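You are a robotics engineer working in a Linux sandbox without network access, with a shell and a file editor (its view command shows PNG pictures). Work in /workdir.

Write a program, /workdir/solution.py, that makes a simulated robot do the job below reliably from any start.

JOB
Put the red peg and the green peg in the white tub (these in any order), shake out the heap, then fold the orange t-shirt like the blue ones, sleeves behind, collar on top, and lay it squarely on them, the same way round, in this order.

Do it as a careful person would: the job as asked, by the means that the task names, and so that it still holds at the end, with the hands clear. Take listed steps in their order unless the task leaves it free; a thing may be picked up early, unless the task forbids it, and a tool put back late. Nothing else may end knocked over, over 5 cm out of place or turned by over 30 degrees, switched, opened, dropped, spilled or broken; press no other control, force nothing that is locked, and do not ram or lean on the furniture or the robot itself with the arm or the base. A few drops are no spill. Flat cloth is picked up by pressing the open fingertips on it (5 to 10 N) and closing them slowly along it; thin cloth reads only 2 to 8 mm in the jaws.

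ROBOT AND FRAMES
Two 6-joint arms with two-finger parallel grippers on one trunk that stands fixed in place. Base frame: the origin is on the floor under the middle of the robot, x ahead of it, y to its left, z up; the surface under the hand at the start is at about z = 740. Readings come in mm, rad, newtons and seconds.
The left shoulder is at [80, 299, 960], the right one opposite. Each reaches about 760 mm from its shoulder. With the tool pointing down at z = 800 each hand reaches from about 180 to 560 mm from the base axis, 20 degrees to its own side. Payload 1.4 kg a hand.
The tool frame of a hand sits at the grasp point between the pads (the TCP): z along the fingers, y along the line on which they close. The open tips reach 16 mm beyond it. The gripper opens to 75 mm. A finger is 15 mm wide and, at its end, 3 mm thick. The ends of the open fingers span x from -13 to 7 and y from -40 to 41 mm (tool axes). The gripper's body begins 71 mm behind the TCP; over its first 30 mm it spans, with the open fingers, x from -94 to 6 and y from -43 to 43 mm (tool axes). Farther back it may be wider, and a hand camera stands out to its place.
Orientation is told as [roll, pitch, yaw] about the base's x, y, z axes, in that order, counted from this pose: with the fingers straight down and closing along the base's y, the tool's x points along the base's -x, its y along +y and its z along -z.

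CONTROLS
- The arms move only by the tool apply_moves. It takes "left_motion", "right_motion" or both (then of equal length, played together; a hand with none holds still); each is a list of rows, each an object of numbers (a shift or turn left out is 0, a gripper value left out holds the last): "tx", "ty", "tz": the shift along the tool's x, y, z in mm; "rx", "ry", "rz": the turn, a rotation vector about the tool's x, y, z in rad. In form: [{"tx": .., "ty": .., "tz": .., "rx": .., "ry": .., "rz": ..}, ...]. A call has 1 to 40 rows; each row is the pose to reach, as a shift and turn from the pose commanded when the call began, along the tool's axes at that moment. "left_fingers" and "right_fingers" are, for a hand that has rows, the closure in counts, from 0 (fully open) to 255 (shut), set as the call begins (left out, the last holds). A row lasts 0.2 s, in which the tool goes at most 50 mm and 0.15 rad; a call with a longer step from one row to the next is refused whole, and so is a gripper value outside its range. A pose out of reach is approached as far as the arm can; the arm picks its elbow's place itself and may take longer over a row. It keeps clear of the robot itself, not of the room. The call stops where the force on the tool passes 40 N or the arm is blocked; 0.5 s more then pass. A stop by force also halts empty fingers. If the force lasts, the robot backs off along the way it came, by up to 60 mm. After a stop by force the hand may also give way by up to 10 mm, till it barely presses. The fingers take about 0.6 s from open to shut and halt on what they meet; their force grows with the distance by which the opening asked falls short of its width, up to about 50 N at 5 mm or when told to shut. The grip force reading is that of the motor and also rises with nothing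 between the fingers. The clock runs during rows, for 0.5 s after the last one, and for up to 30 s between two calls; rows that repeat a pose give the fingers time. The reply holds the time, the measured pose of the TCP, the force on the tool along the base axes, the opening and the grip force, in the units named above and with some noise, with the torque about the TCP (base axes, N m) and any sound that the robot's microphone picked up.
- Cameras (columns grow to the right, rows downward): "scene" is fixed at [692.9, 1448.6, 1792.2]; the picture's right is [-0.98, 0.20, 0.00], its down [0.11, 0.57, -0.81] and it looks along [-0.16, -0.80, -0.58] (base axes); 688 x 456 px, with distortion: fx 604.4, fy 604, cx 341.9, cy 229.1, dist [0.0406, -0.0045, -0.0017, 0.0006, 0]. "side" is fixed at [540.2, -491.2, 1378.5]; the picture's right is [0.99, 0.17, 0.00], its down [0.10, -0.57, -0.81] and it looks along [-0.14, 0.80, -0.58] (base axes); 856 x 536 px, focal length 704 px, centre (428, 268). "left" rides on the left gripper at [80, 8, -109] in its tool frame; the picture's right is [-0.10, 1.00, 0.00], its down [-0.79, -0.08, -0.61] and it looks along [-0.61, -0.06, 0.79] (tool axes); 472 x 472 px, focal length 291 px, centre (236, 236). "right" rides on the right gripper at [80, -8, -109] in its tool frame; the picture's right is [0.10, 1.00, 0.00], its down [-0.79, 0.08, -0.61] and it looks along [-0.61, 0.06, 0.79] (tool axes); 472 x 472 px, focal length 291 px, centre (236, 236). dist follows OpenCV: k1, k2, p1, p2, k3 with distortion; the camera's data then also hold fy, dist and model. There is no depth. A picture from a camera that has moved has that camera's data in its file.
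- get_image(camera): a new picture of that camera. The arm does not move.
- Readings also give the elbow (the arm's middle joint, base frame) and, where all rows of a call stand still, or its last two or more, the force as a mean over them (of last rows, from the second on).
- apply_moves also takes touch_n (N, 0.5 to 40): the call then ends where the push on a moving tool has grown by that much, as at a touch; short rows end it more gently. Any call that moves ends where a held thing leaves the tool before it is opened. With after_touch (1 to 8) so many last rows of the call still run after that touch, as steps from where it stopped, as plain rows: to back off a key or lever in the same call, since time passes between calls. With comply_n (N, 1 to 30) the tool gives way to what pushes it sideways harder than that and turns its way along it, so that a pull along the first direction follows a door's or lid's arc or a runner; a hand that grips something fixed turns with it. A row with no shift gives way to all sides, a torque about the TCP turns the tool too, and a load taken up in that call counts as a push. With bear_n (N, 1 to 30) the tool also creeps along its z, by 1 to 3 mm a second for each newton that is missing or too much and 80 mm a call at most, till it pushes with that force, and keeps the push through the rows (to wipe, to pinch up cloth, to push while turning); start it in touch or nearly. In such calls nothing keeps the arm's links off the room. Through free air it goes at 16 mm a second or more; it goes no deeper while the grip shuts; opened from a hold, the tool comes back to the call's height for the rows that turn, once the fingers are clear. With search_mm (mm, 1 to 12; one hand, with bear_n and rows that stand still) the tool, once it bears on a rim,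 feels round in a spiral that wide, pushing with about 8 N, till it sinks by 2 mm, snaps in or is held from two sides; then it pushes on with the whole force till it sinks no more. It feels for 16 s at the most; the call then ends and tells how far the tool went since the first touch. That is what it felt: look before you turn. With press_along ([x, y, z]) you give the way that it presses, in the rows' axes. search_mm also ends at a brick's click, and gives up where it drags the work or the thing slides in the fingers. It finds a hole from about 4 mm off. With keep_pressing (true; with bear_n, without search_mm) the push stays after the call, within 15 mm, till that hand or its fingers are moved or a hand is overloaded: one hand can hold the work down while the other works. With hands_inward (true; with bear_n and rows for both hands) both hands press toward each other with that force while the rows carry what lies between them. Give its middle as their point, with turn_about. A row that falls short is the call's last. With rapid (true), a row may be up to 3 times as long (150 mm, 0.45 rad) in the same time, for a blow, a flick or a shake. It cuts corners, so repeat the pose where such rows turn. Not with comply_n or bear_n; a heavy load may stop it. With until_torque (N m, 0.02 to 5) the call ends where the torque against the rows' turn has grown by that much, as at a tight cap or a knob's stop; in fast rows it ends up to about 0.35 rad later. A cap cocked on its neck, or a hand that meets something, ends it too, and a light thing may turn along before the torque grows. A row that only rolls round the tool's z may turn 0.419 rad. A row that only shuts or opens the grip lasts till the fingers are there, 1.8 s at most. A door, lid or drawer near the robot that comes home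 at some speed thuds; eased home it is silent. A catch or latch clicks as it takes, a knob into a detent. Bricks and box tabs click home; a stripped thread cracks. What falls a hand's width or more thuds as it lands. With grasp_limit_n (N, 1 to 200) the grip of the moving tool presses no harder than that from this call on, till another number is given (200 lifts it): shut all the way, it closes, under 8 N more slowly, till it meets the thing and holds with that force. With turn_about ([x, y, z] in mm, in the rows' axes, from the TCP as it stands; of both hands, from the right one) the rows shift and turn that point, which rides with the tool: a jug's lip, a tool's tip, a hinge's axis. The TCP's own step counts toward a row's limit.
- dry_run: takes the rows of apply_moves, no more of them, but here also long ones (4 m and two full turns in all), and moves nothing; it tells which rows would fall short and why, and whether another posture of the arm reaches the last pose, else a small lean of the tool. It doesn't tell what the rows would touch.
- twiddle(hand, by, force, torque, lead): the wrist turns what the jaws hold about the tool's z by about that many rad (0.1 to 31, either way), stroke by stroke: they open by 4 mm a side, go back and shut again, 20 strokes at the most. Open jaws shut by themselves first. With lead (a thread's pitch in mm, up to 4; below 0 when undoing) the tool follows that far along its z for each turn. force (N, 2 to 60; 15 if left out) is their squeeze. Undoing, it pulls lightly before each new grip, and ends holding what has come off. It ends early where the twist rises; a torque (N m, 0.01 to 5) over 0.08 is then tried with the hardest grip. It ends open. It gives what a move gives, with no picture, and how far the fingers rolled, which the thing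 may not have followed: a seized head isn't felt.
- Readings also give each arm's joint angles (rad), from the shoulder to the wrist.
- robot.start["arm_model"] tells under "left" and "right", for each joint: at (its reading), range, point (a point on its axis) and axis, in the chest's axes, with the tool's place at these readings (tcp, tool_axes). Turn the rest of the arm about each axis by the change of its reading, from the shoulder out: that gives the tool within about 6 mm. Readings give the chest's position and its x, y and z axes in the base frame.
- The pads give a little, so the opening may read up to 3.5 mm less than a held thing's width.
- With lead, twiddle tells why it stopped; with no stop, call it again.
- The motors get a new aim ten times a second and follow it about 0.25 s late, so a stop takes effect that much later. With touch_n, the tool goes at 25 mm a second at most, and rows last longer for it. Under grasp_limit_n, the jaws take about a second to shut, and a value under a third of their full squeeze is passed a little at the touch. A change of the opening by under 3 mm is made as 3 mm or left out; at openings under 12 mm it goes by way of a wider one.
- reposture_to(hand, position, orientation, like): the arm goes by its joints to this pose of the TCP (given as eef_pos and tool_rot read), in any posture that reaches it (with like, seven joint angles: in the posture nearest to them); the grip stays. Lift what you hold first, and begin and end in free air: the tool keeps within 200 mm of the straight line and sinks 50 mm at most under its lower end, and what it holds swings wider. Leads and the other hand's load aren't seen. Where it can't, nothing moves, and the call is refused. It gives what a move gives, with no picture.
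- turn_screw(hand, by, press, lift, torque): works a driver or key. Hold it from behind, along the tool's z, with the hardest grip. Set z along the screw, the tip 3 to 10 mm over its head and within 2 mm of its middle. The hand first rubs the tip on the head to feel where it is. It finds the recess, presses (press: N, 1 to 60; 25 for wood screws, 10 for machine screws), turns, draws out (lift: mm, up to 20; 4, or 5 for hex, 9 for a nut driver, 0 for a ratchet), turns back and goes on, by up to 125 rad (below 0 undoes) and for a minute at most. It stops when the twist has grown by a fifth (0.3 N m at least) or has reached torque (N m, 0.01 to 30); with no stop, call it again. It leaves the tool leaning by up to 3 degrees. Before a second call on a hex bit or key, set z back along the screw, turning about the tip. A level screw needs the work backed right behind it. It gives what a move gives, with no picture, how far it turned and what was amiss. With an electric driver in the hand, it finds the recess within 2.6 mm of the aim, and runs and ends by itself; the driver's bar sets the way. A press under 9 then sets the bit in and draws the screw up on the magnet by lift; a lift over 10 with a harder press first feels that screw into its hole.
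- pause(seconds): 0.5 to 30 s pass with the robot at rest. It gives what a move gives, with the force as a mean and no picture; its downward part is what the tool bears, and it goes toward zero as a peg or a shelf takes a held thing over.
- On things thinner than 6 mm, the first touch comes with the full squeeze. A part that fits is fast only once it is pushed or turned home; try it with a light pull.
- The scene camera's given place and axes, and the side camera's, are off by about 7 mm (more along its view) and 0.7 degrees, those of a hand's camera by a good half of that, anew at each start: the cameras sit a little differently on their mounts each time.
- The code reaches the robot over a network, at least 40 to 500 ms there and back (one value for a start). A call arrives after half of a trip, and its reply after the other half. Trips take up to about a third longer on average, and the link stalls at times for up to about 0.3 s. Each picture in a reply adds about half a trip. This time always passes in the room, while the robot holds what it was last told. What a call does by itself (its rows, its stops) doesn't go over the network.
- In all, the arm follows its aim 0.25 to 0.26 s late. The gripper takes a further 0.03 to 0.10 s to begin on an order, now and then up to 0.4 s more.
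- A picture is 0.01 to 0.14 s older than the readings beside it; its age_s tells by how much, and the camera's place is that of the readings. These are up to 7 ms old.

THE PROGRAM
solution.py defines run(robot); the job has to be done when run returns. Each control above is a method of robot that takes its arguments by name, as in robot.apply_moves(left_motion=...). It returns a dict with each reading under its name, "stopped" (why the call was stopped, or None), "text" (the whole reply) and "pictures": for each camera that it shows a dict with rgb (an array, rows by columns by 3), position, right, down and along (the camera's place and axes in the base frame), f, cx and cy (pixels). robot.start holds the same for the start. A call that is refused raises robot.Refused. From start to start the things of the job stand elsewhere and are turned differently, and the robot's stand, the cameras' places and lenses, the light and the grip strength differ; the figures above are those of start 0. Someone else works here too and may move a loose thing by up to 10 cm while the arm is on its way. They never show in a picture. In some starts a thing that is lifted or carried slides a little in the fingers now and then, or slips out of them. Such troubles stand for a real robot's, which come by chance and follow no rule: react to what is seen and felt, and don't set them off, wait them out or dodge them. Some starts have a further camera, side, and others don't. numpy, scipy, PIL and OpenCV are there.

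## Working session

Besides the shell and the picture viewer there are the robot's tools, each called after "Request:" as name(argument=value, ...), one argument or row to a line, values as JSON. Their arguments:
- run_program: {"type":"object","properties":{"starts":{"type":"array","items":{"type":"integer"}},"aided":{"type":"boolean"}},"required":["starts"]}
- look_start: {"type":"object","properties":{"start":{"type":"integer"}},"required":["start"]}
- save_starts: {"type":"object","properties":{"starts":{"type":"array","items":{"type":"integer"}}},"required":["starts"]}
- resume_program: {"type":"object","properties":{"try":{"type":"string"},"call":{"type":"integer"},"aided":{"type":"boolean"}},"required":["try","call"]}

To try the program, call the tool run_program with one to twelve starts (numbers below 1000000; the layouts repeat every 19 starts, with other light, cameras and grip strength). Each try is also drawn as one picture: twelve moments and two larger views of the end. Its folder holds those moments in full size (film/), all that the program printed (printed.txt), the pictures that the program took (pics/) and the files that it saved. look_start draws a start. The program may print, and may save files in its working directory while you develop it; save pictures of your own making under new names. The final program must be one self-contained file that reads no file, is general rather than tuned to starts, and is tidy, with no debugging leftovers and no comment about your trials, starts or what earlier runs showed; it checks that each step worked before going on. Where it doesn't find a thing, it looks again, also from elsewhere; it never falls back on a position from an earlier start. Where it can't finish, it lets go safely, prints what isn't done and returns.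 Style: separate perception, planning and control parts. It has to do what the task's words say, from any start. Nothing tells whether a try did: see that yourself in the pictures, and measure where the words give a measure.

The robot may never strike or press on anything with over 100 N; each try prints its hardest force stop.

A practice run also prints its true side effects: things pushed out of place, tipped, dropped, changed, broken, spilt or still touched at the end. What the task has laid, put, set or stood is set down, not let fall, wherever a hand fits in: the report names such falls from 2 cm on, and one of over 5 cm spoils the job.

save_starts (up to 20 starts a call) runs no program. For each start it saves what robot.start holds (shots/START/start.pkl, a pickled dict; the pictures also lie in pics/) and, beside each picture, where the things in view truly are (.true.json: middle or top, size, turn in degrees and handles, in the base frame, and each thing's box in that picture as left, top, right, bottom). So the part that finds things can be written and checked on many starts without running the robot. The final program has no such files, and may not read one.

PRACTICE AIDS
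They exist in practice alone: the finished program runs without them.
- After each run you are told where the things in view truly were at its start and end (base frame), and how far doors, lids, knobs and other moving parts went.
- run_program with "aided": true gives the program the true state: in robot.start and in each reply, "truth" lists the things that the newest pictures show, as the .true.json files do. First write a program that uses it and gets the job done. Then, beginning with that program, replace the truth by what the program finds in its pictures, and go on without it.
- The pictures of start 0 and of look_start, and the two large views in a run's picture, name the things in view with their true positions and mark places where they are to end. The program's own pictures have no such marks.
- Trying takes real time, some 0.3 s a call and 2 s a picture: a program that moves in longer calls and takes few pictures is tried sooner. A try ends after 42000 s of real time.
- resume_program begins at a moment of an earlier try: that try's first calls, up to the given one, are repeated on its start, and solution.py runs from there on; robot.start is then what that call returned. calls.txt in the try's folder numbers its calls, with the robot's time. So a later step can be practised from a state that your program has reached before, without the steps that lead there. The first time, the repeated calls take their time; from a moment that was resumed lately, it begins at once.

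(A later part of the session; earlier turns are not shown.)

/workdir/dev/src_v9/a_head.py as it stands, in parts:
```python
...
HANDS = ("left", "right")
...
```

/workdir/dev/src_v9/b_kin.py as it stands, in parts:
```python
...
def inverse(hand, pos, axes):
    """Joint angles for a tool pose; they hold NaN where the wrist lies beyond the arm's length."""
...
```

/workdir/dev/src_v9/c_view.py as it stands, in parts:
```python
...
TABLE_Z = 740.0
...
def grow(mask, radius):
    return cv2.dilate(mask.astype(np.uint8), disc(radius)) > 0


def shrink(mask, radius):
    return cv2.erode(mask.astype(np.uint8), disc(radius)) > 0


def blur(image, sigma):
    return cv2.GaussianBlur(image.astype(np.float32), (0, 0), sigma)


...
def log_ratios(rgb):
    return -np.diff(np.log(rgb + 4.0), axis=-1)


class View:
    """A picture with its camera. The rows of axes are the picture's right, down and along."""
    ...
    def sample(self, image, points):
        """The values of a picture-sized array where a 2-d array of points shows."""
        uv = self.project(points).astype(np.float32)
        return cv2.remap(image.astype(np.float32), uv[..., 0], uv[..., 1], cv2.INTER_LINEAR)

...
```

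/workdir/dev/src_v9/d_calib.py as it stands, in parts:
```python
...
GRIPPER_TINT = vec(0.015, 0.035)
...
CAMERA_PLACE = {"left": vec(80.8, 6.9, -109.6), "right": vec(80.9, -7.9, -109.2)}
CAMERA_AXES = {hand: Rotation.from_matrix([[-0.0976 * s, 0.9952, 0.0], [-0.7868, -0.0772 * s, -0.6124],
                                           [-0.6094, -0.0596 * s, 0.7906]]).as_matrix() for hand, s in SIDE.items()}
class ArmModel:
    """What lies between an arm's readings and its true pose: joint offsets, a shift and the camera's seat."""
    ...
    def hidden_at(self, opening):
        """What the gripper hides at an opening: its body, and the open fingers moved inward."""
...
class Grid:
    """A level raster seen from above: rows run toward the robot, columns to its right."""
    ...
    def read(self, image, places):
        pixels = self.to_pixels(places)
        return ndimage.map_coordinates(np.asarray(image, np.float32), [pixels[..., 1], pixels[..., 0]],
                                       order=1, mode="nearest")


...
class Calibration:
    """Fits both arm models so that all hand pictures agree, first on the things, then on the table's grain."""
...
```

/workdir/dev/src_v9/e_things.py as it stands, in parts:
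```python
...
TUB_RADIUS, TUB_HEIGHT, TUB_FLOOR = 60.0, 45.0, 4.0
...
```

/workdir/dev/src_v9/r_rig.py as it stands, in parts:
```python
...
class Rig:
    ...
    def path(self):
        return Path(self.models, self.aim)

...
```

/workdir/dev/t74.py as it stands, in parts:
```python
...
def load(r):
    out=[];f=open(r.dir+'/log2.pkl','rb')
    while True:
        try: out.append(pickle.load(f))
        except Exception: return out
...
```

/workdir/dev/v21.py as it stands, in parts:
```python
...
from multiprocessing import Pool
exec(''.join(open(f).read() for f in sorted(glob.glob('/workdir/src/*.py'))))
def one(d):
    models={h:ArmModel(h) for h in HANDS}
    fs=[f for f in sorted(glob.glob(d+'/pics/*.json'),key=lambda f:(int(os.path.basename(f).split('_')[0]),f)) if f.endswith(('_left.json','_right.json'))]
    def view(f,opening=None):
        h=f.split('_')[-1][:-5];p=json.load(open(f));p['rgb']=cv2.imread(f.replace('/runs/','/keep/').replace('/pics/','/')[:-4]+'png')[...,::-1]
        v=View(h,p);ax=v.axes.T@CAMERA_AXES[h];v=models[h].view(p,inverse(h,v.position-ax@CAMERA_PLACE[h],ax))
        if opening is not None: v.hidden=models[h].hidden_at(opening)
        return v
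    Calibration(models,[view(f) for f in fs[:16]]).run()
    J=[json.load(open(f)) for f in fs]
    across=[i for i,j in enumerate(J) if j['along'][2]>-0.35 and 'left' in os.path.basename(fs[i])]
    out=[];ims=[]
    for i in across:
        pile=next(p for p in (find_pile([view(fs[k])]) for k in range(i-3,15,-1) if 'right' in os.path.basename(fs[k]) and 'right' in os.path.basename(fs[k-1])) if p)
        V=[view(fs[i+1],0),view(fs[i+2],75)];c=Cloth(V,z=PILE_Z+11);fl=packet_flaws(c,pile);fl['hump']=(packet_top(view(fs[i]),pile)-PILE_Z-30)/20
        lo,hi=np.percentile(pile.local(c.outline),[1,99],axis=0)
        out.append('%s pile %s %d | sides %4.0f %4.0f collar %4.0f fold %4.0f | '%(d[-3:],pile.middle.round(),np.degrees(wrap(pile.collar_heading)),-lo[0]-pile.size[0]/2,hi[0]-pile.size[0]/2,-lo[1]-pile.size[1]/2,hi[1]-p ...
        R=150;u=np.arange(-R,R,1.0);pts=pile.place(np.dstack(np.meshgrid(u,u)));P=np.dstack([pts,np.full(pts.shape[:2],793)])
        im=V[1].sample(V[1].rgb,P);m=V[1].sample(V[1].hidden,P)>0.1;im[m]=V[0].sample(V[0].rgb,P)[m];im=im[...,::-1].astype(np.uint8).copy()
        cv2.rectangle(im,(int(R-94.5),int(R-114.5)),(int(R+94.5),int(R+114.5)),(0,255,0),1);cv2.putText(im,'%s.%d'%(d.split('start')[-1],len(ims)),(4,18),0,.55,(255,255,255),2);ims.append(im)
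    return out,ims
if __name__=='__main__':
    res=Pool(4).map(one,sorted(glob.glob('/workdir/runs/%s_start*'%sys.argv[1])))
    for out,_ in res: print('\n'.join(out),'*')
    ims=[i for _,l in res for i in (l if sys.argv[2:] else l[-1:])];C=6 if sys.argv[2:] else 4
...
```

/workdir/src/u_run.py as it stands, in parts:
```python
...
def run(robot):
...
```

View /workdir/view/a.png

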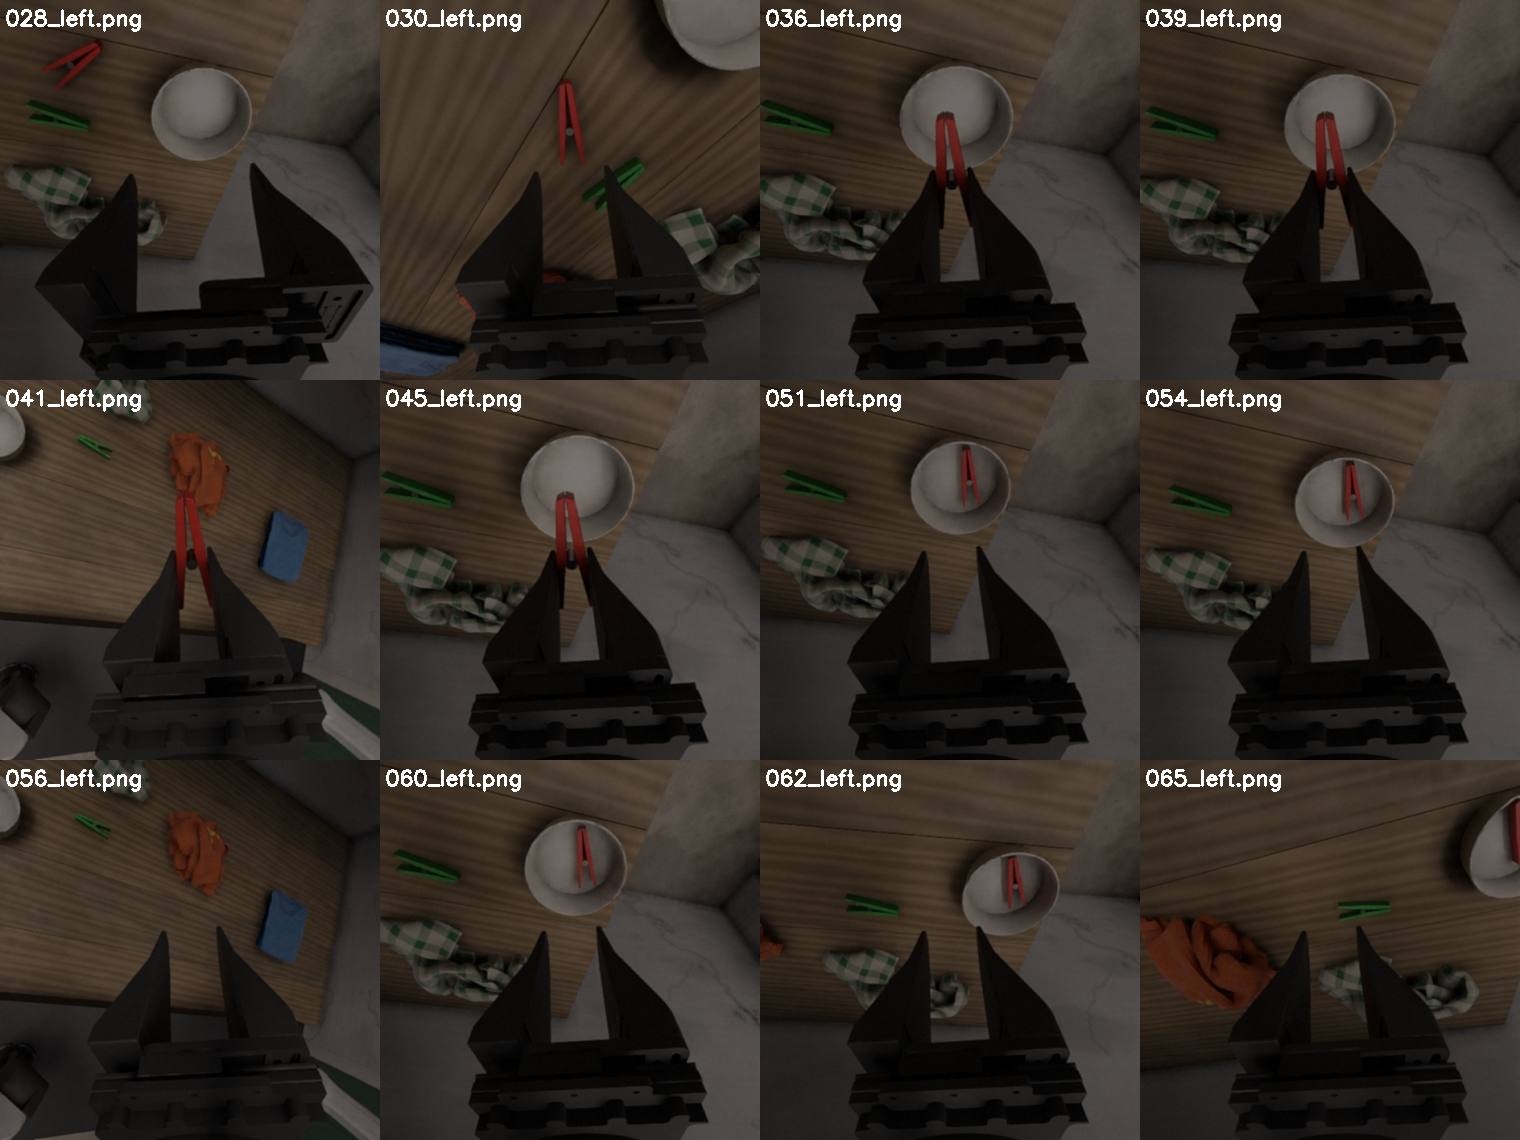

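```bash
cd /workdir && cat > dev/off.py <<'EOF'
# offline access to any try from its pictures alone
import sys,glob,json,os,pickle
from multiprocessing import Pool
SRC=os.environ.get('SRC')
exec(open(SRC).read() if SRC else ''.join(open(f).read() for f in sorted(glob.glob('/workdir/src/*.py'))))
class Try:
    def __init__(s,d,gain=1.0,cache=True):
        s.d=d if '/' in d else '/workdir/runs/'+d;s.name=os.path.basename(s.d);s.models={h:ArmModel(h) for h in HANDS};s.gain=gain
        s.fs=[f for f in sorted(glob.glob(s.d+'/pics/*.json'),key=lambda f:(int(os.path.basename(f).split('_')[0]),f)) if f.endswith(('_left.json','_right.json'))]
        c='/tmp/cal_%s_%s.pkl'%(s.name,os.environ.get('TAG','a'))
        if cache and os.path.exists(c):
            for h,m in pickle.load(open(c,'rb')).items(): s.models[h].__dict__.update(m)
        else:
            s.agree=Calibration(s.models,[s.view(f) for f in s.fs[:16]]).run()
            if cache: pickle.dump({h:m.__dict__ for h,m in s.models.items()},open(c,'wb'))
    def rgb(s,f):
        p=f[:-4]+'png';im=cv2.imread(p if os.path.exists(p) else p.replace('/runs/','/keep/').replace('/pics/','/'))[...,::-1]
        return im if s.gain==1 else np.clip(im*s.gain+0.5,0,255).astype(np.uint8)
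    def view(s,f,opening=None):
        h=f.split('_')[-1][:-5];p=json.load(open(f));p['rgb']=s.rgb(f)
        v=View(h,p);ax=v.axes.T@CAMERA_AXES[h];v=s.models[h].view(p,inverse(h,v.position-ax@CAMERA_PLACE[h],ax))
        if opening is not None: v.hidden=s.models[h].hidden_at(opening)
        return v
    def at(s,n,opening=None): return s.view([f for f in s.fs if int(os.path.basename(f).split('_')[0])==n][0],opening)
def mont(ims,C,size=None,lab=None):
    ims=[cv2.resize(np.ascontiguousarray(i),size,interpolation=cv2.INTER_AREA) if size else i.copy() for i in ims]
    for i,l in zip(ims,lab or []): cv2.putText(i,l,(4,18),0,.55,(255,255,255),2)
    while len(ims)%C: ims.append(ims[0]*0)
    cv2.imwrite('/workdir/view/a.png',np.vstack([np.hstack(ims[i:i+C]) for i in range(0,len(ims),C)]))
EOF
cat > dev/t84.py <<'EOF'
exec(open('/workdir/dev/off.py').read())
t=Try('044_start187');print({h:(m.cast.round(3),m.offsets.round(3),m.shift.round()) for h,m in t.models.items()},getattr(t,'agree',0))
grid = Grid((200, 780), (-100, 680), 2.0, TABLE_Z + TUB_HEIGHT)
radius = np.hypot(*np.mgrid[-38:39, -38:39]) * grid.step
inside, ring = radius < TUB_RADIUS, (radius > TUB_RADIUS) & (radius < TUB_RADIUS + 14)
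share=lambda mask, kernel: cv2.filter2D(mask, -1, (kernel / kernel.sum()).astype(np.float32), borderType=cv2.BORDER_CONSTANT)
ims=[]
for n,o in ((28,75),(36,20),(45,20),(51,32),(62,32),(70,32),(78,20),(139,32)):
    view=t.at(n,o)
    colours, free = view.colours(), ~view.hidden
    pegs = grow(colours.red | colours.green, 3)
    pale = colours.grey & (colours.light > 70) & ~pegs
    tint = np.clip(colours.rg, -0.3, 0.06) * ~pegs
    patterned = (np.abs(tint - blur(tint, 3) / (blur(~pegs, 3) + 1e-6)) > 0.03) & ~pegs
    layers = (free, pale, pegs, colours.wood & ~pale, patterned)
    seen, *inner, wood, pattern = (view.sample(mask & free, grid.points) for mask in layers)
    shown = share(seen, inside)
    white, pegged, pattern = (share(mask, inside) / (shown + 0.02) for mask in (*inner, pattern))
    framed = share(wood, ring) / (share(seen, ring) + 0.02)
    near=np.linalg.norm(grid.points[...,:2]-(499,442),axis=-1)<30;k=np.unravel_index(((2*(white+pegged)+framed)*near).argmax(),near.shape)
    print(n,grid.points[k][:2],'shown %.2f white %.2f pegged %.2f pattern %.2f framed %.2f'%tuple(a[k] for a in (shown,white,pegged,pattern,framed)))
    im=np.clip(view.rgb[...,::-1]*2.,0,255).astype(np.uint8);im[colours.wood&free]=(0,140,200);im[pale&free]=(255,255,255);im[pegs&free]=(0,0,255);ims.append(im)
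mont(ims,4,(380,380))
EOF
python3 dev/t84.py; python3 - <<'EOF'
import glob,cv2,numpy as np,os
R={}
for d in sorted(glob.glob('/workdir/keep/*'))+sorted(glob.glob('/workdir/shots/*/pics')):
    n=int(d.split('start')[-1]) if 'start' in d else int(d.split('/')[-2])
    for h in('left','right'):
        f=d+'/000_%s.png'%h
        if os.path.exists(f):
            im=cv2.imread(f).astype(float)[...,::-1]+4;rg=np.log(im[...,0]/im[...,1]);gb=np.log(im[...,1]/im[...,2]);w=(rg>.05)&(rg<.35)&(gb>.11)&(gb<.5);w[300:]=0
            R[n,h]=np.median(im[...,0][w])-4
v=np.array(list(R.values()));print(len(v),np.percentile(v,[0,2,5,10,25,50,75,90,98,100]));print(sorted(R.items(),key=lambda e:e[1])[:14]);print(sorted(R.items(),key=lambda e:e[1])[-8:])
EOF
```

```text
{'left': (array([0.079, 0.032]), array([-0.002,  0.001, -0.002,  0.018, -0.033, -0.09 ]), array([ 5.,  1., -1.])), 'right': (array([0.026, 0.003]), array([-0.004,  0.001,  0.001,  0.025, -0.011, -0.005]), array([ 6.,  0., -1.]))} 0.9990583804143126
28 [498. 442.] shown 1.00 white 0.80 pegged 0.00 pattern 0.00 framed 0.66
36 [498. 440.] shown 0.96 white 0.58 pegged 0.18 pattern 0.01 framed 0.56
45 [498. 440.] shown 0.99 white 0.65 pegged 0.16 pattern 0.01 framed 0.61
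51 [500. 442.] shown 1.00 white 0.56 pegged 0.12 pattern 0.01 framed 0.59
62 [484. 426.] shown 0.97 white 0.37 pegged 0.13 pattern 0.01 framed 0.65
70 [500. 446.] shown 0.40 white 0.74 pegged 0.12 pattern 0.00 framed 0.47
78 [492. 428.] shown 0.99 white 0.37 pegged 0.26 pattern 0.01 framed 0.65
139 [498. 442.] shown 0.72 white 0.80 pegged 0.14 pattern 0.01 framed 0.57
184 [ 67.   116.6  127.15 132.   139.75 149.5  160.   174.7  187.   193.  ]
[((187, 'left'), np.float64(67.0)), ((12, 'left'), np.float64(104.0)), ((85, 'right'), np.float64(105.0)), ((180, 'left'), np.float64(110.0)), ((136, 'right'), np.float64(120.0)), ((150, 'left'), np.float64(123.0)), ((171, 'right'), np.float64(124.0)), ((153, 'right'), np.float64(127.0)), ((177, 'right'), np.float64(127.0)), ((15, 'right'), np.float64(127.0)), ((146, 'left'), np.float64(128.0)), ((174, 'left'), np.float64(128.0)), ((85, 'left'), np.float64(129.0)), ((139, 'left'), np.float64(130.0))]
[((93, 'right'), np.float64(183.0)), ((1, 'left'), np.float64(183.0)), ((173, 'left'), np.float64(184.0)), ((10, 'right'), np.float64(187.0)), ((16, 'left'), np.float64(187.0)), ((10, 'left'), np.float64(190.0)), ((76, 'left'), np.float64(193.0)), ((7, 'left'), np.float64(193.0))]
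```

View /workdir/view/a.png

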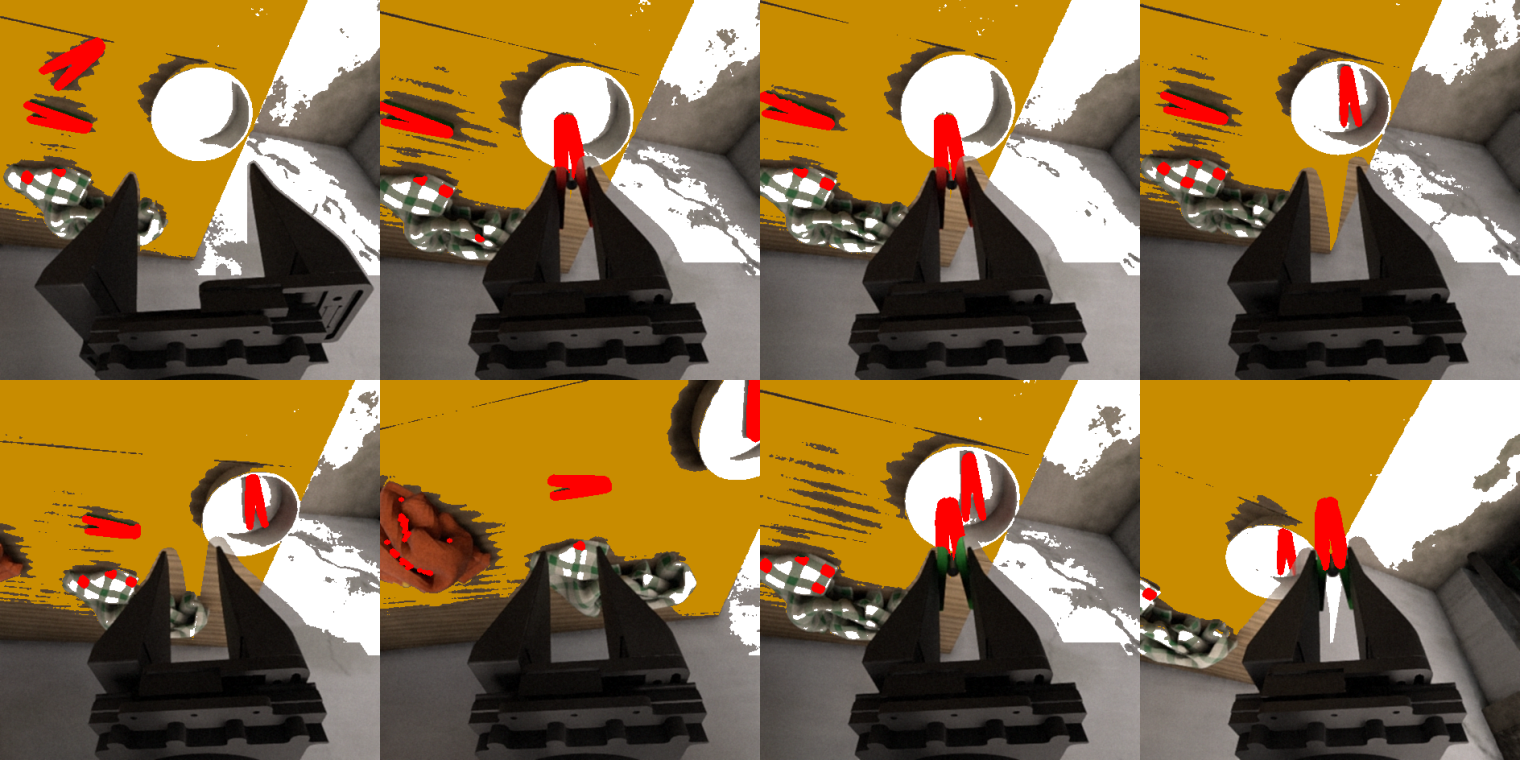

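Request:
save_starts(
  starts=[1000,1001,1002,1003,1004,1005,1006,1007,1008,1009,1010,1011,1012,1013,1014,1015,1016,1017,1018,1019],
)

```text
shots/1000: start.pkl, pics/000_scene.true.json, pics/000_right.true.json, pics/000_left.true.json, pics/000_side.true.json
shots/1001: start.pkl, pics/000_scene.true.json, pics/000_right.true.json, pics/000_left.true.json, pics/000_side.true.json
shots/1002: start.pkl, pics/000_scene.true.json, pics/000_right.true.json, pics/000_left.true.json, pics/000_side.true.json
shots/1003: start.pkl, pics/000_scene.true.json, pics/000_right.true.json, pics/000_left.true.json, pics/000_side.true.json
shots/1004: start.pkl, pics/000_scene.true.json, pics/000_right.true.json, pics/000_left.true.json, pics/000_side.true.json
shots/1005: start.pkl, pics/000_scene.true.json, pics/000_right.true.json, pics/000_left.true.json, pics/000_side.true.json
shots/1006: start.pkl, pics/000_scene.true.json, pics/000_right.true.json, pics/000_left.true.json, pics/000_side.true.json
shots/1007: start.pkl, pics/000_scene.true.json, pics/000_right.true.json, pics/000_left.true.json, pics/000_side.true.json
shots/1008: start.pkl, pics/000_scene.true.json, pics/000_right.true.json, pics/000_left.true.json, pics/000_side.true.json
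shots/1009: start.pkl, pics/000_scene.true.json, pics/000_right.true.json, pics/000_left.true.json, pics/000_side.true.json
shots/1010: start.pkl, pics/000_scene.true.json, pics/000_right.true.json, pics/000_left.true.json, pics/000_side.true.json
shots/1011: start.pkl, pics/000_scene.true.json, pics/000_right.true.json, pics/000_left.true.json, pics/000_side.true.json
shots/1012: start.pkl, pics/000_scene.true.json, pics/000_right.true.json, pics/000_left.true.json, pics/000_side.true.json
shots/1013: start.pkl, pics/000_scene.true.json, pics/000_right.true.json, pics/000_left.true.json, pics/000_side.true.json
shots/1014: start.pkl, pics/000_scene.true.json, pics/000_right.true.json, pics/000_left.true.json, pics/000_side.true.json
shots/1015: start.pkl, pics/000_scene.true.json, pics/000_right.true.json, pics/000_left.true.json, pics/000_side.true.json
shots/1016: start.pkl, pics/000_scene.true.json, pics/000_right.true.json, pics/000_left.true.json, pics/000_side.true.json
shots/1017: start.pkl, pics/000_scene.true.json, pics/000_right.true.json, pics/000_left.true.json, pics/000_side.true.json
shots/1018: start.pkl, pics/000_scene.true.json, pics/000_right.true.json, pics/000_left.true.json, pics/000_side.true.json
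shots/1019: start.pkl, pics/000_scene.true.json, pics/000_right.true.json, pics/000_left.true.json, pics/000_side.true.json
```

```bash
cd /workdir && df -h . | tail -1 && du -sh shots/1000 && sed -i 's/    for out,_ in res: print/    res=[r for r in res if r[0]]\n    for out,_ in res: print/' dev/v21.py && python3 dev/v21.py 044
```

```text
/dev/vda        252G  8.5G   73G  11% /
5.3M	shots/1000
177 pile [ 465. -371.] 8 | sides    9   11 collar    5 fold   -9 | e0.43 s0.80 o0.31 c0.70 m1.36 f0.39 h0.11
177 pile [ 464. -371.] 8 | sides   16    3 collar    4 fold   14 | e0.62 s0.74 o0.26 c1.34 m0.29 f0.40 h0.16
177 pile [ 465. -371.] 9 | sides    5    0 collar   13 fold   -7 | e0.50 s0.24 o0.28 c0.83 m0.93 f0.37 h0.09
177 pile [ 464. -371.] 8 | sides   11    9 collar    7 fold   21 | e0.84 s1.12 o0.33 c1.69 m1.14 f1.09 h0.56
177 pile [ 464. -371.] 7 | sides    8    3 collar   -3 fold   12 | e0.49 s0.42 o0.34 c0.77 m1.21 f0.39 h0.22
177 pile [ 464. -371.] 7 | sides   -0   12 collar    6 fold   -2 | e0.49 s0.48 o0.22 c0.79 m0.50 f0.38 h0.35 *
178 pile [ 488. -362.] -12 | sides   -3    9 collar    2 fold   -9 | e0.37 s0.27 o0.21 c0.58 m0.57 f0.38 h0.37 *
179 pile [ 483. -373.] 10 | sides   12   -8 collar    7 fold   -4 | e0.48 s0.16 o0.28 c0.66 m0.07 f0.39 h0.40 *
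180 pile [ 477. -354.] 7 | sides   -7   12 collar   -2 fold   13 | e0.51 s0.44 o0.33 c0.84 m0.86 f0.36 h0.22
180 pile [ 477. -353.] 6 | sides  -15    6 collar   -6 fold   18 | e0.74 s0.48 o0.29 c1.05 m0.57 f0.38 h0.15
180 pile [ 477. -353.] 6 | sides    3   10 collar    4 fold    3 | e0.39 s0.53 o0.55 c0.78 m0.50 f0.38 h0.17 *
181 pile [ 469. -376.] -5 | sides    9   -1 collar    7 fold   -4 | e0.36 s0.32 o0.17 c0.76 m0.64 f0.36 h0.33 *
182 pile [ 492. -431.] 16 | sides   -1    7 collar   -8 fold    8 | e0.31 s0.23 o0.35 c0.67 m0.29 f0.39 h0.51 *
183 pile [ 481. -398.] -7 | sides    3   -8 collar   -0 fold    3 | e0.31 s0.21 o0.25 c0.63 m0.50 f0.39 h0.36 *
184 pile [ 481. -402.] 18 | sides   13   -4 collar    9 fold   -3 | e0.51 s0.37 o0.33 c0.73 m0.14 f0.37 h0.53 *
185 pile [ 477. -343.] -1 | sides  -11    8 collar    6 fold   -3 | e0.45 s0.12 o0.28 c0.66 m0.07 f0.39 h0.35 *
186 pile [ 460. -326.] -16 | sides    4   -4 collar   -2 fold   -6 | e0.25 s0.31 o0.31 c0.60 m0.86 f0.39 h0.53 *
188 pile [ 459. -375.] 0 | sides    9  -13 collar    2 fold   -2 | e0.52 s0.16 o0.40 c0.58 m0.00 f0.38 h0.64 *
```

View /workdir/view/a.png

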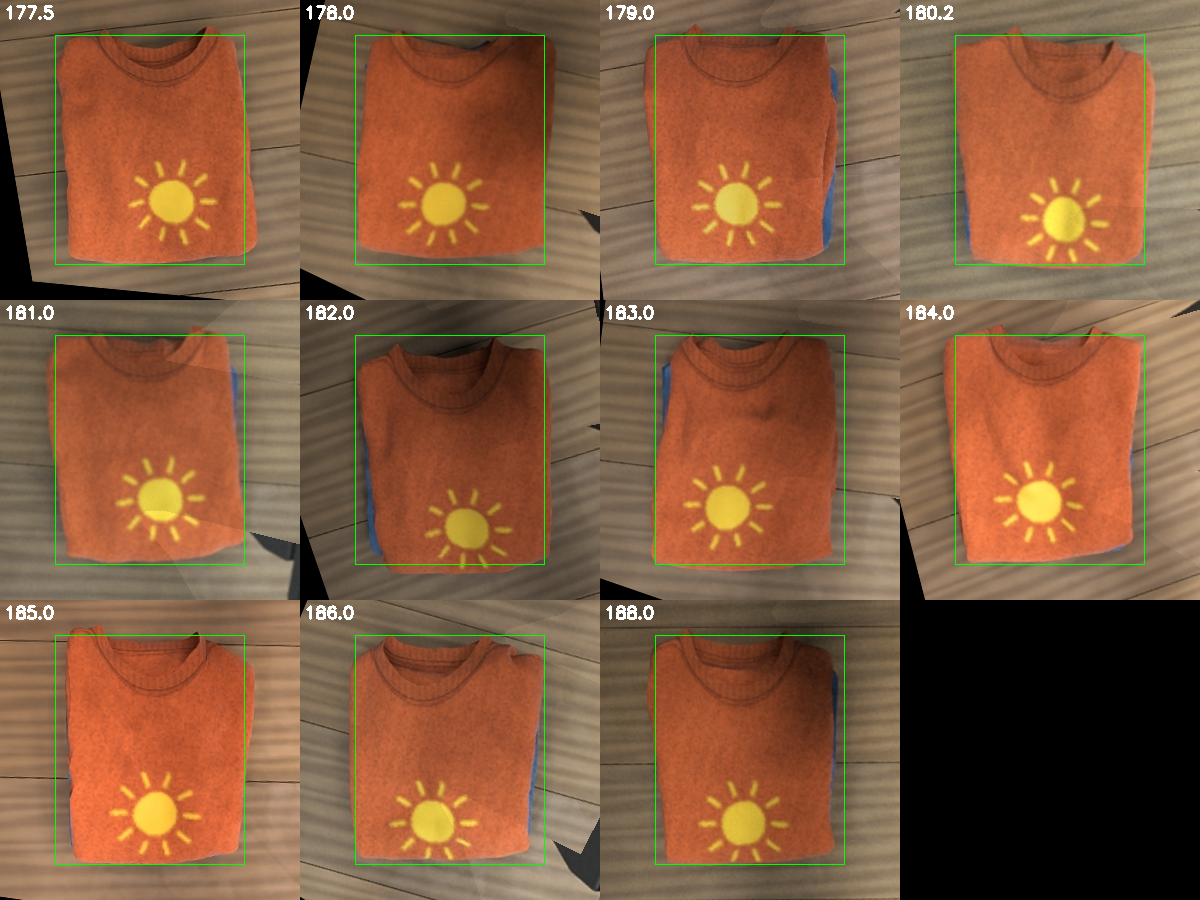

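Request:
save_starts(
  starts=[1020,1021,1022,1023,1024,1025,1026,1027,1028,1029,1030,1031,1032,1033,1034,1035,1036,1037,1038,1039],
)

```text
shots/1020: start.pkl, pics/000_scene.true.json, pics/000_right.true.json, pics/000_left.true.json, pics/000_side.true.json
shots/1021: start.pkl, pics/000_scene.true.json, pics/000_right.true.json, pics/000_left.true.json, pics/000_side.true.json
shots/1022: start.pkl, pics/000_scene.true.json, pics/000_right.true.json, pics/000_left.true.json, pics/000_side.true.json
shots/1023: start.pkl, pics/000_scene.true.json, pics/000_right.true.json, pics/000_left.true.json, pics/000_side.true.json
shots/1024: start.pkl, pics/000_scene.true.json, pics/000_right.true.json, pics/000_left.true.json, pics/000_side.true.json
shots/1025: start.pkl, pics/000_scene.true.json, pics/000_right.true.json, pics/000_left.true.json, pics/000_side.true.json
shots/1026: start.pkl, pics/000_scene.true.json, pics/000_right.true.json, pics/000_left.true.json, pics/000_side.true.json
shots/1027: start.pkl, pics/000_scene.true.json, pics/000_right.true.json, pics/000_left.true.json, pics/000_side.true.json
shots/1028: start.pkl, pics/000_scene.true.json, pics/000_right.true.json, pics/000_left.true.json, pics/000_side.true.json
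shots/1029: start.pkl, pics/000_scene.true.json, pics/000_right.true.json, pics/000_left.true.json, pics/000_side.true.json
shots/1030: start.pkl, pics/000_scene.true.json, pics/000_right.true.json, pics/000_left.true.json, pics/000_side.true.json
shots/1031: start.pkl, pics/000_scene.true.json, pics/000_right.true.json, pics/000_left.true.json, pics/000_side.true.json
shots/1032: start.pkl, pics/000_scene.true.json, pics/000_right.true.json, pics/000_left.true.json, pics/000_side.true.json
shots/1033: start.pkl, pics/000_scene.true.json, pics/000_right.true.json, pics/000_left.true.json, pics/000_side.true.json
shots/1034: start.pkl, pics/000_scene.true.json, pics/000_right.true.json, pics/000_left.true.json, pics/000_side.true.json
shots/1035: start.pkl, pics/000_scene.true.json, pics/000_right.true.json, pics/000_left.true.json, pics/000_side.true.json
shots/1036: start.pkl, pics/000_scene.true.json, pics/000_right.true.json, pics/000_left.true.json, pics/000_side.true.json
shots/1037: start.pkl, pics/000_scene.true.json, pics/000_right.true.json, pics/000_left.true.json, pics/000_side.true.json
shots/1038: start.pkl, pics/000_scene.true.json, pics/000_right.true.json, pics/000_left.true.json, pics/000_side.true.json
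shots/1039: start.pkl, pics/000_scene.true.json, pics/000_right.true.json, pics/000_left.true.json, pics/000_side.true.json
```

Request:
save_starts(
  starts=[1040,1041,1042,1043,1044,1045,1046,1047,1048,1049,1050,1051,1052,1053,1054,1055,1056,1057,1058,1059],
)

```text
shots/1040: start.pkl, pics/000_scene.true.json, pics/000_right.true.json, pics/000_left.true.json, pics/000_side.true.json
shots/1041: start.pkl, pics/000_scene.true.json, pics/000_right.true.json, pics/000_left.true.json, pics/000_side.true.json
shots/1042: start.pkl, pics/000_scene.true.json, pics/000_right.true.json, pics/000_left.true.json, pics/000_side.true.json
shots/1043: start.pkl, pics/000_scene.true.json, pics/000_right.true.json, pics/000_left.true.json, pics/000_side.true.json
shots/1044: start.pkl, pics/000_scene.true.json, pics/000_right.true.json, pics/000_left.true.json, pics/000_side.true.json
shots/1045: start.pkl, pics/000_scene.true.json, pics/000_right.true.json, pics/000_left.true.json, pics/000_side.true.json
shots/1046: start.pkl, pics/000_scene.true.json, pics/000_right.true.json, pics/000_left.true.json, pics/000_side.true.json
shots/1047: start.pkl, pics/000_scene.true.json, pics/000_right.true.json, pics/000_left.true.json, pics/000_side.true.json
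shots/1048: start.pkl, pics/000_scene.true.json, pics/000_right.true.json, pics/000_left.true.json, pics/000_side.true.json
shots/1049: start.pkl, pics/000_scene.true.json, pics/000_right.true.json, pics/000_left.true.json, pics/000_side.true.json
shots/1050: start.pkl, pics/000_scene.true.json, pics/000_right.true.json, pics/000_left.true.json, pics/000_side.true.json
shots/1051: start.pkl, pics/000_scene.true.json, pics/000_right.true.json, pics/000_left.true.json, pics/000_side.true.json
shots/1052: start.pkl, pics/000_scene.true.json, pics/000_right.true.json, pics/000_left.true.json, pics/000_side.true.json
shots/1053: start.pkl, pics/000_scene.true.json, pics/000_right.true.json, pics/000_left.true.json, pics/000_side.true.json
shots/1054: start.pkl, pics/000_scene.true.json, pics/000_right.true.json, pics/000_left.true.json, pics/000_side.true.json
shots/1055: start.pkl, pics/000_scene.true.json, pics/000_right.true.json, pics/000_left.true.json, pics/000_side.true.json
shots/1056: start.pkl, pics/000_scene.true.json, pics/000_right.true.json, pics/000_left.true.json, pics/000_side.true.json
shots/1057: start.pkl, pics/000_scene.true.json, pics/000_right.true.json, pics/000_left.true.json, pics/000_side.true.json
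shots/1058: start.pkl, pics/000_scene.true.json, pics/000_right.true.json, pics/000_left.true.json, pics/000_side.true.json
shots/1059: start.pkl, pics/000_scene.true.json, pics/000_right.true.json, pics/000_left.true.json, pics/000_side.true.json
```

Request:
save_starts(
  starts=[1060,1061,1062,1063,1064,1065,1066,1067,1068,1069,1070,1071,1072,1073,1074,1075,1076,1077,1078,1079],
)

```text
shots/1060: start.pkl, pics/000_scene.true.json, pics/000_right.true.json, pics/000_left.true.json, pics/000_side.true.json
shots/1061: start.pkl, pics/000_scene.true.json, pics/000_right.true.json, pics/000_left.true.json, pics/000_side.true.json
shots/1062: start.pkl, pics/000_scene.true.json, pics/000_right.true.json, pics/000_left.true.json, pics/000_side.true.json
shots/1063: start.pkl, pics/000_scene.true.json, pics/000_right.true.json, pics/000_left.true.json, pics/000_side.true.json
shots/1064: start.pkl, pics/000_scene.true.json, pics/000_right.true.json, pics/000_left.true.json, pics/000_side.true.json
shots/1065: start.pkl, pics/000_scene.true.json, pics/000_right.true.json, pics/000_left.true.json, pics/000_side.true.json
shots/1066: start.pkl, pics/000_scene.true.json, pics/000_right.true.json, pics/000_left.true.json, pics/000_side.true.json
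shots/1067: start.pkl, pics/000_scene.true.json, pics/000_right.true.json, pics/000_left.true.json, pics/000_side.true.json
shots/1068: start.pkl, pics/000_scene.true.json, pics/000_right.true.json, pics/000_left.true.json, pics/000_side.true.json
shots/1069: start.pkl, pics/000_scene.true.json, pics/000_right.true.json, pics/000_left.true.json, pics/000_side.true.json
shots/1070: start.pkl, pics/000_scene.true.json, pics/000_right.true.json, pics/000_left.true.json, pics/000_side.true.json
shots/1071: start.pkl, pics/000_scene.true.json, pics/000_right.true.json, pics/000_left.true.json, pics/000_side.true.json
shots/1072: start.pkl, pics/000_scene.true.json, pics/000_right.true.json, pics/000_left.true.json, pics/000_side.true.json
shots/1073: start.pkl, pics/000_scene.true.json, pics/000_right.true.json, pics/000_left.true.json, pics/000_side.true.json
shots/1074: start.pkl, pics/000_scene.true.json, pics/000_right.true.json, pics/000_left.true.json, pics/000_side.true.json
shots/1075: start.pkl, pics/000_scene.true.json, pics/000_right.true.json, pics/000_left.true.json, pics/000_side.true.json
shots/1076: start.pkl, pics/000_scene.true.json, pics/000_right.true.json, pics/000_left.true.json, pics/000_side.true.json
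shots/1077: start.pkl, pics/000_scene.true.json, pics/000_right.true.json, pics/000_left.true.json, pics/000_side.true.json
shots/1078: start.pkl, pics/000_scene.true.json, pics/000_right.true.json, pics/000_left.true.json, pics/000_side.true.json
shots/1079: start.pkl, pics/000_scene.true.json, pics/000_right.true.json, pics/000_left.true.json, pics/000_side.true.json
```

Request:
save_starts(
  starts=[1080,1081,1082,1083,1084,1085,1086,1087,1088,1089,1090,1091,1092,1093,1094,1095,1096,1097,1098,1099],
)

```text
shots/1080: start.pkl, pics/000_scene.true.json, pics/000_right.true.json, pics/000_left.true.json, pics/000_side.true.json
shots/1081: start.pkl, pics/000_scene.true.json, pics/000_right.true.json, pics/000_left.true.json, pics/000_side.true.json
shots/1082: start.pkl, pics/000_scene.true.json, pics/000_right.true.json, pics/000_left.true.json, pics/000_side.true.json
shots/1083: start.pkl, pics/000_scene.true.json, pics/000_right.true.json, pics/000_left.true.json, pics/000_side.true.json
shots/1084: start.pkl, pics/000_scene.true.json, pics/000_right.true.json, pics/000_left.true.json, pics/000_side.true.json
shots/1085: start.pkl, pics/000_scene.true.json, pics/000_right.true.json, pics/000_left.true.json, pics/000_side.true.json
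shots/1086: start.pkl, pics/000_scene.true.json, pics/000_right.true.json, pics/000_left.true.json, pics/000_side.true.json
shots/1087: start.pkl, pics/000_scene.true.json, pics/000_right.true.json, pics/000_left.true.json, pics/000_side.true.json
shots/1088: start.pkl, pics/000_scene.true.json, pics/000_right.true.json, pics/000_left.true.json, pics/000_side.true.json
shots/1089: start.pkl, pics/000_scene.true.json, pics/000_right.true.json, pics/000_left.true.json, pics/000_side.true.json
shots/1090: start.pkl, pics/000_scene.true.json, pics/000_right.true.json, pics/000_left.true.json, pics/000_side.true.json
shots/1091: start.pkl, pics/000_scene.true.json, pics/000_right.true.json, pics/000_left.true.json, pics/000_side.true.json
shots/1092: start.pkl, pics/000_scene.true.json, pics/000_right.true.json, pics/000_left.true.json, pics/000_side.true.json
shots/1093: start.pkl, pics/000_scene.true.json, pics/000_right.true.json, pics/000_left.true.json, pics/000_side.true.json
shots/1094: start.pkl, pics/000_scene.true.json, pics/000_right.true.json, pics/000_left.true.json, pics/000_side.true.json
shots/1095: start.pkl, pics/000_scene.true.json, pics/000_right.true.json, pics/000_left.true.json, pics/000_side.true.json
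shots/1096: start.pkl, pics/000_scene.true.json, pics/000_right.true.json, pics/000_left.true.json, pics/000_side.true.json
shots/1097: start.pkl, pics/000_scene.true.json, pics/000_right.true.json, pics/000_left.true.json, pics/000_side.true.json
shots/1098: start.pkl, pics/000_scene.true.json, pics/000_right.true.json, pics/000_left.true.json, pics/000_side.true.json
shots/1099: start.pkl, pics/000_scene.true.json, pics/000_right.true.json, pics/000_left.true.json, pics/000_side.true.json
```

Request:
save_starts(
  starts=[1100,1101,1102,1103,1104,1105,1106,1107,1108,1109,1110,1111,1112,1113,1114,1115,1116,1117,1118,1119],
)

```text
shots/1100: start.pkl, pics/000_scene.true.json, pics/000_right.true.json, pics/000_left.true.json, pics/000_side.true.json
shots/1101: start.pkl, pics/000_scene.true.json, pics/000_right.true.json, pics/000_left.true.json, pics/000_side.true.json
shots/1102: start.pkl, pics/000_scene.true.json, pics/000_right.true.json, pics/000_left.true.json, pics/000_side.true.json
shots/1103: start.pkl, pics/000_scene.true.json, pics/000_right.true.json, pics/000_left.true.json, pics/000_side.true.json
shots/1104: start.pkl, pics/000_scene.true.json, pics/000_right.true.json, pics/000_left.true.json, pics/000_side.true.json
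shots/1105: start.pkl, pics/000_scene.true.json, pics/000_right.true.json, pics/000_left.true.json, pics/000_side.true.json
shots/1106: start.pkl, pics/000_scene.true.json, pics/000_right.true.json, pics/000_left.true.json, pics/000_side.true.json
shots/1107: start.pkl, pics/000_scene.true.json, pics/000_right.true.json, pics/000_left.true.json, pics/000_side.true.json
shots/1108: start.pkl, pics/000_scene.true.json, pics/000_right.true.json, pics/000_left.true.json, pics/000_side.true.json
shots/1109: start.pkl, pics/000_scene.true.json, pics/000_right.true.json, pics/000_left.true.json, pics/000_side.true.json
shots/1110: start.pkl, pics/000_scene.true.json, pics/000_right.true.json, pics/000_left.true.json, pics/000_side.true.json
shots/1111: start.pkl, pics/000_scene.true.json, pics/000_right.true.json, pics/000_left.true.json, pics/000_side.true.json
shots/1112: start.pkl, pics/000_scene.true.json, pics/000_right.true.json, pics/000_left.true.json, pics/000_side.true.json
shots/1113: start.pkl, pics/000_scene.true.json, pics/000_right.true.json, pics/000_left.true.json, pics/000_side.true.json
shots/1114: start.pkl, pics/000_scene.true.json, pics/000_right.true.json, pics/000_left.true.json, pics/000_side.true.json
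shots/1115: start.pkl, pics/000_scene.true.json, pics/000_right.true.json, pics/000_left.true.json, pics/000_side.true.json
shots/1116: start.pkl, pics/000_scene.true.json, pics/000_right.true.json, pics/000_left.true.json, pics/000_side.true.json
shots/1117: start.pkl, pics/000_scene.true.json, pics/000_right.true.json, pics/000_left.true.json, pics/000_side.true.json
shots/1118: start.pkl, pics/000_scene.true.json, pics/000_right.true.json, pics/000_left.true.json, pics/000_side.true.json
shots/1119: start.pkl, pics/000_scene.true.json, pics/000_right.true.json, pics/000_left.true.json, pics/000_side.true.json
```

Request:
save_starts(
  starts=[1120,1121,1122,1123,1124,1125,1126,1127,1128,1129,1130,1131,1132,1133,1134,1135,1136,1137,1138,1139],
)

```text
shots/1120: start.pkl, pics/000_scene.true.json, pics/000_right.true.json, pics/000_left.true.json, pics/000_side.true.json
shots/1121: start.pkl, pics/000_scene.true.json, pics/000_right.true.json, pics/000_left.true.json, pics/000_side.true.json
shots/1122: start.pkl, pics/000_scene.true.json, pics/000_right.true.json, pics/000_left.true.json, pics/000_side.true.json
shots/1123: start.pkl, pics/000_scene.true.json, pics/000_right.true.json, pics/000_left.true.json, pics/000_side.true.json
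shots/1124: start.pkl, pics/000_scene.true.json, pics/000_right.true.json, pics/000_left.true.json, pics/000_side.true.json
shots/1125: start.pkl, pics/000_scene.true.json, pics/000_right.true.json, pics/000_left.true.json, pics/000_side.true.json
shots/1126: start.pkl, pics/000_scene.true.json, pics/000_right.true.json, pics/000_left.true.json, pics/000_side.true.json
shots/1127: start.pkl, pics/000_scene.true.json, pics/000_right.true.json, pics/000_left.true.json, pics/000_side.true.json
shots/1128: start.pkl, pics/000_scene.true.json, pics/000_right.true.json, pics/000_left.true.json, pics/000_side.true.json
shots/1129: start.pkl, pics/000_scene.true.json, pics/000_right.true.json, pics/000_left.true.json, pics/000_side.true.json
shots/1130: start.pkl, pics/000_scene.true.json, pics/000_right.true.json, pics/000_left.true.json, pics/000_side.true.json
shots/1131: start.pkl, pics/000_scene.true.json, pics/000_right.true.json, pics/000_left.true.json, pics/000_side.true.json
shots/1132: start.pkl, pics/000_scene.true.json, pics/000_right.true.json, pics/000_left.true.json, pics/000_side.true.json
shots/1133: start.pkl, pics/000_scene.true.json, pics/000_right.true.json, pics/000_left.true.json, pics/000_side.true.json
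shots/1134: start.pkl, pics/000_scene.true.json, pics/000_right.true.json, pics/000_left.true.json, pics/000_side.true.json
shots/1135: start.pkl, pics/000_scene.true.json, pics/000_right.true.json, pics/000_left.true.json, pics/000_side.true.json
shots/1136: start.pkl, pics/000_scene.true.json, pics/000_right.true.json, pics/000_left.true.json, pics/000_side.true.json
shots/1137: start.pkl, pics/000_scene.true.json, pics/000_right.true.json, pics/000_left.true.json, pics/000_side.true.json
shots/1138: start.pkl, pics/000_scene.true.json, pics/000_right.true.json, pics/000_left.true.json, pics/000_side.true.json
shots/1139: start.pkl, pics/000_scene.true.json, pics/000_right.true.json, pics/000_left.true.json, pics/000_side.true.json
```

Request:
save_starts(
  starts=[1140,1141,1142,1143,1144,1145,1146,1147,1148,1149,1150,1151,1152,1153,1154,1155,1156,1157,1158,1159],
)

```text
shots/1140: start.pkl, pics/000_scene.true.json, pics/000_right.true.json, pics/000_left.true.json, pics/000_side.true.json
shots/1141: start.pkl, pics/000_scene.true.json, pics/000_right.true.json, pics/000_left.true.json, pics/000_side.true.json
shots/1142: start.pkl, pics/000_scene.true.json, pics/000_right.true.json, pics/000_left.true.json, pics/000_side.true.json
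shots/1143: start.pkl, pics/000_scene.true.json, pics/000_right.true.json, pics/000_left.true.json, pics/000_side.true.json
shots/1144: start.pkl, pics/000_scene.true.json, pics/000_right.true.json, pics/000_left.true.json, pics/000_side.true.json
shots/1145: start.pkl, pics/000_scene.true.json, pics/000_right.true.json, pics/000_left.true.json, pics/000_side.true.json
shots/1146: start.pkl, pics/000_scene.true.json, pics/000_right.true.json, pics/000_left.true.json, pics/000_side.true.json
shots/1147: start.pkl, pics/000_scene.true.json, pics/000_right.true.json, pics/000_left.true.json, pics/000_side.true.json
shots/1148: start.pkl, pics/000_scene.true.json, pics/000_right.true.json, pics/000_left.true.json, pics/000_side.true.json
shots/1149: start.pkl, pics/000_scene.true.json, pics/000_right.true.json, pics/000_left.true.json, pics/000_side.true.json
shots/1150: start.pkl, pics/000_scene.true.json, pics/000_right.true.json, pics/000_left.true.json, pics/000_side.true.json
shots/1151: start.pkl, pics/000_scene.true.json, pics/000_right.true.json, pics/000_left.true.json, pics/000_side.true.json
shots/1152: start.pkl, pics/000_scene.true.json, pics/000_right.true.json, pics/000_left.true.json, pics/000_side.true.json
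shots/1153: start.pkl, pics/000_scene.true.json, pics/000_right.true.json, pics/000_left.true.json, pics/000_side.true.json
shots/1154: start.pkl, pics/000_scene.true.json, pics/000_right.true.json, pics/000_left.true.json, pics/000_side.true.json
shots/1155: start.pkl, pics/000_scene.true.json, pics/000_right.true.json, pics/000_left.true.json, pics/000_side.true.json
shots/1156: start.pkl, pics/000_scene.true.json, pics/000_right.true.json, pics/000_left.true.json, pics/000_side.true.json
shots/1157: start.pkl, pics/000_scene.true.json, pics/000_right.true.json, pics/000_left.true.json, pics/000_side.true.json
shots/1158: start.pkl, pics/000_scene.true.json, pics/000_right.true.json, pics/000_left.true.json, pics/000_side.true.json
shots/1159: start.pkl, pics/000_scene.true.json, pics/000_right.true.json, pics/000_left.true.json, pics/000_side.true.json
```

```bash
cd /workdir && cat > dev/t85.py <<'EOF'
# camera statistics over all starts seen
exec(open('/workdir/dev/off.py').read())
R={};F={}
for d in sorted(glob.glob('/workdir/keep/*'))+sorted(glob.glob('/workdir/shots/*/pics')):
    n=int(d.split('start')[-1]) if 'start' in d else int(d.split('/')[-2])
    for h in HANDS:
        f=d+'/000_%s.png'%h
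        if not os.path.exists(f): continue
        im=cv2.imread(f)[...,::-1].astype(np.float32);s=blur(im,1);rg,gb=np.moveaxis(log_ratios(s),-1,0);cast=log_ratios(im[354:420,120:360].mean((0,1)))-GRIPPER_TINT
        w=(rg-cast[0]>.05)&(rg-cast[0]<.4)&(gb-cast[1]>.11)&(gb-cast[1]<.55);w[300:]=0;w=shrink(w,3)
        g=im.mean(-1);noise=np.median(np.abs(im-blur(im,1.5))[354:420,120:360])*1.48
        e=np.hypot(*np.gradient(blur(g,0.6)));e2=np.hypot(*np.gradient(blur(g,2.5)))
        R[n,h[0]]=[np.median(im[...,0][w]),*cast,np.median(rg[w])-cast[0],np.median(gb[w])-cast[1],noise,np.percentile(e,99.8)/np.percentile(e2,99.8),im[354:420,120:360].mean()/np.median(g[w])];F[n,h[0]]=f
K=list(R);V=np.array([R[k] for k in K]);print(len(K));show=[]
for i,name in enumerate('level cast_rg cast_gb wood_rg wood_gb noise sharp body'.split()):
    o=np.argsort(V[:,i]);f=lambda js:' '.join('%d%s:%.3g'%(*K[j],V[j,i]) for j in js)
    print(name,'med %.3g'%np.median(V[:,i]),'| low',f(o[:9 if i==0 else 4]),'| high',f(o[::-1][:4]));show+=[(K[o[0]],name+'-'),(K[o[-1]],name+'+')]
show=[s for s in show if s[1] not in('noise-','sharp+')]
mont([cv2.imread(F[k]) for k,_ in show],5,(300,300),['%d%s %s'%(*k,l) for k,l in show])
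EOF
python3 dev/t85.py
```

```text
504
level med 152 | low 187l:68 1055r:98 1082r:104 12l:104 85r:105 180l:110 1072r:117 1141r:117 1149r:119 | high 1102l:211 1141l:208 1020l:203 1061r:203
cast_rg med 0.0159 | low 146l:-0.0775 1085l:-0.0768 1029r:-0.0763 175l:-0.0731 | high 1001r:0.221 185r:0.155 1036r:0.149 1128r:0.124
cast_gb med 0.0251 | low 125r:-0.133 175l:-0.0949 1132l:-0.0877 145l:-0.0727 | high 1001r:0.16 1077r:0.133 1129r:0.124 1085r:0.12
wood_rg med 0.125 | low 1020r:0.0629 179r:0.0667 1042r:0.0688 188r:0.0721 | high 1001r:0.263 1023r:0.16 1033l:0.157 1136l:0.157
wood_gb med 0.187 | low 1047r:0.133 179r:0.136 1087r:0.139 1035r:0.139 | high 1033l:0.242 1045l:0.235 1023r:0.234 1090l:0.234
noise med 2.56 | low 178l:1.34 1057l:1.37 1095l:1.39 1060l:1.41 | high 5l:5.13 1031l:4.84 78r:4.61 1159r:4.37
sharp med 2.62 | low 1072r:1.93 1081l:1.95 1050r:1.96 1137l:1.98 | high 5l:3.48 143r:3.46 1062r:3.37 1153l:3.32
body med 0.451 | low 187l:0.253 1112l:0.269 1120l:0.276 164r:0.279 | high 1045l:0.756 1064l:0.691 82l:0.662 1033l:0.658
```

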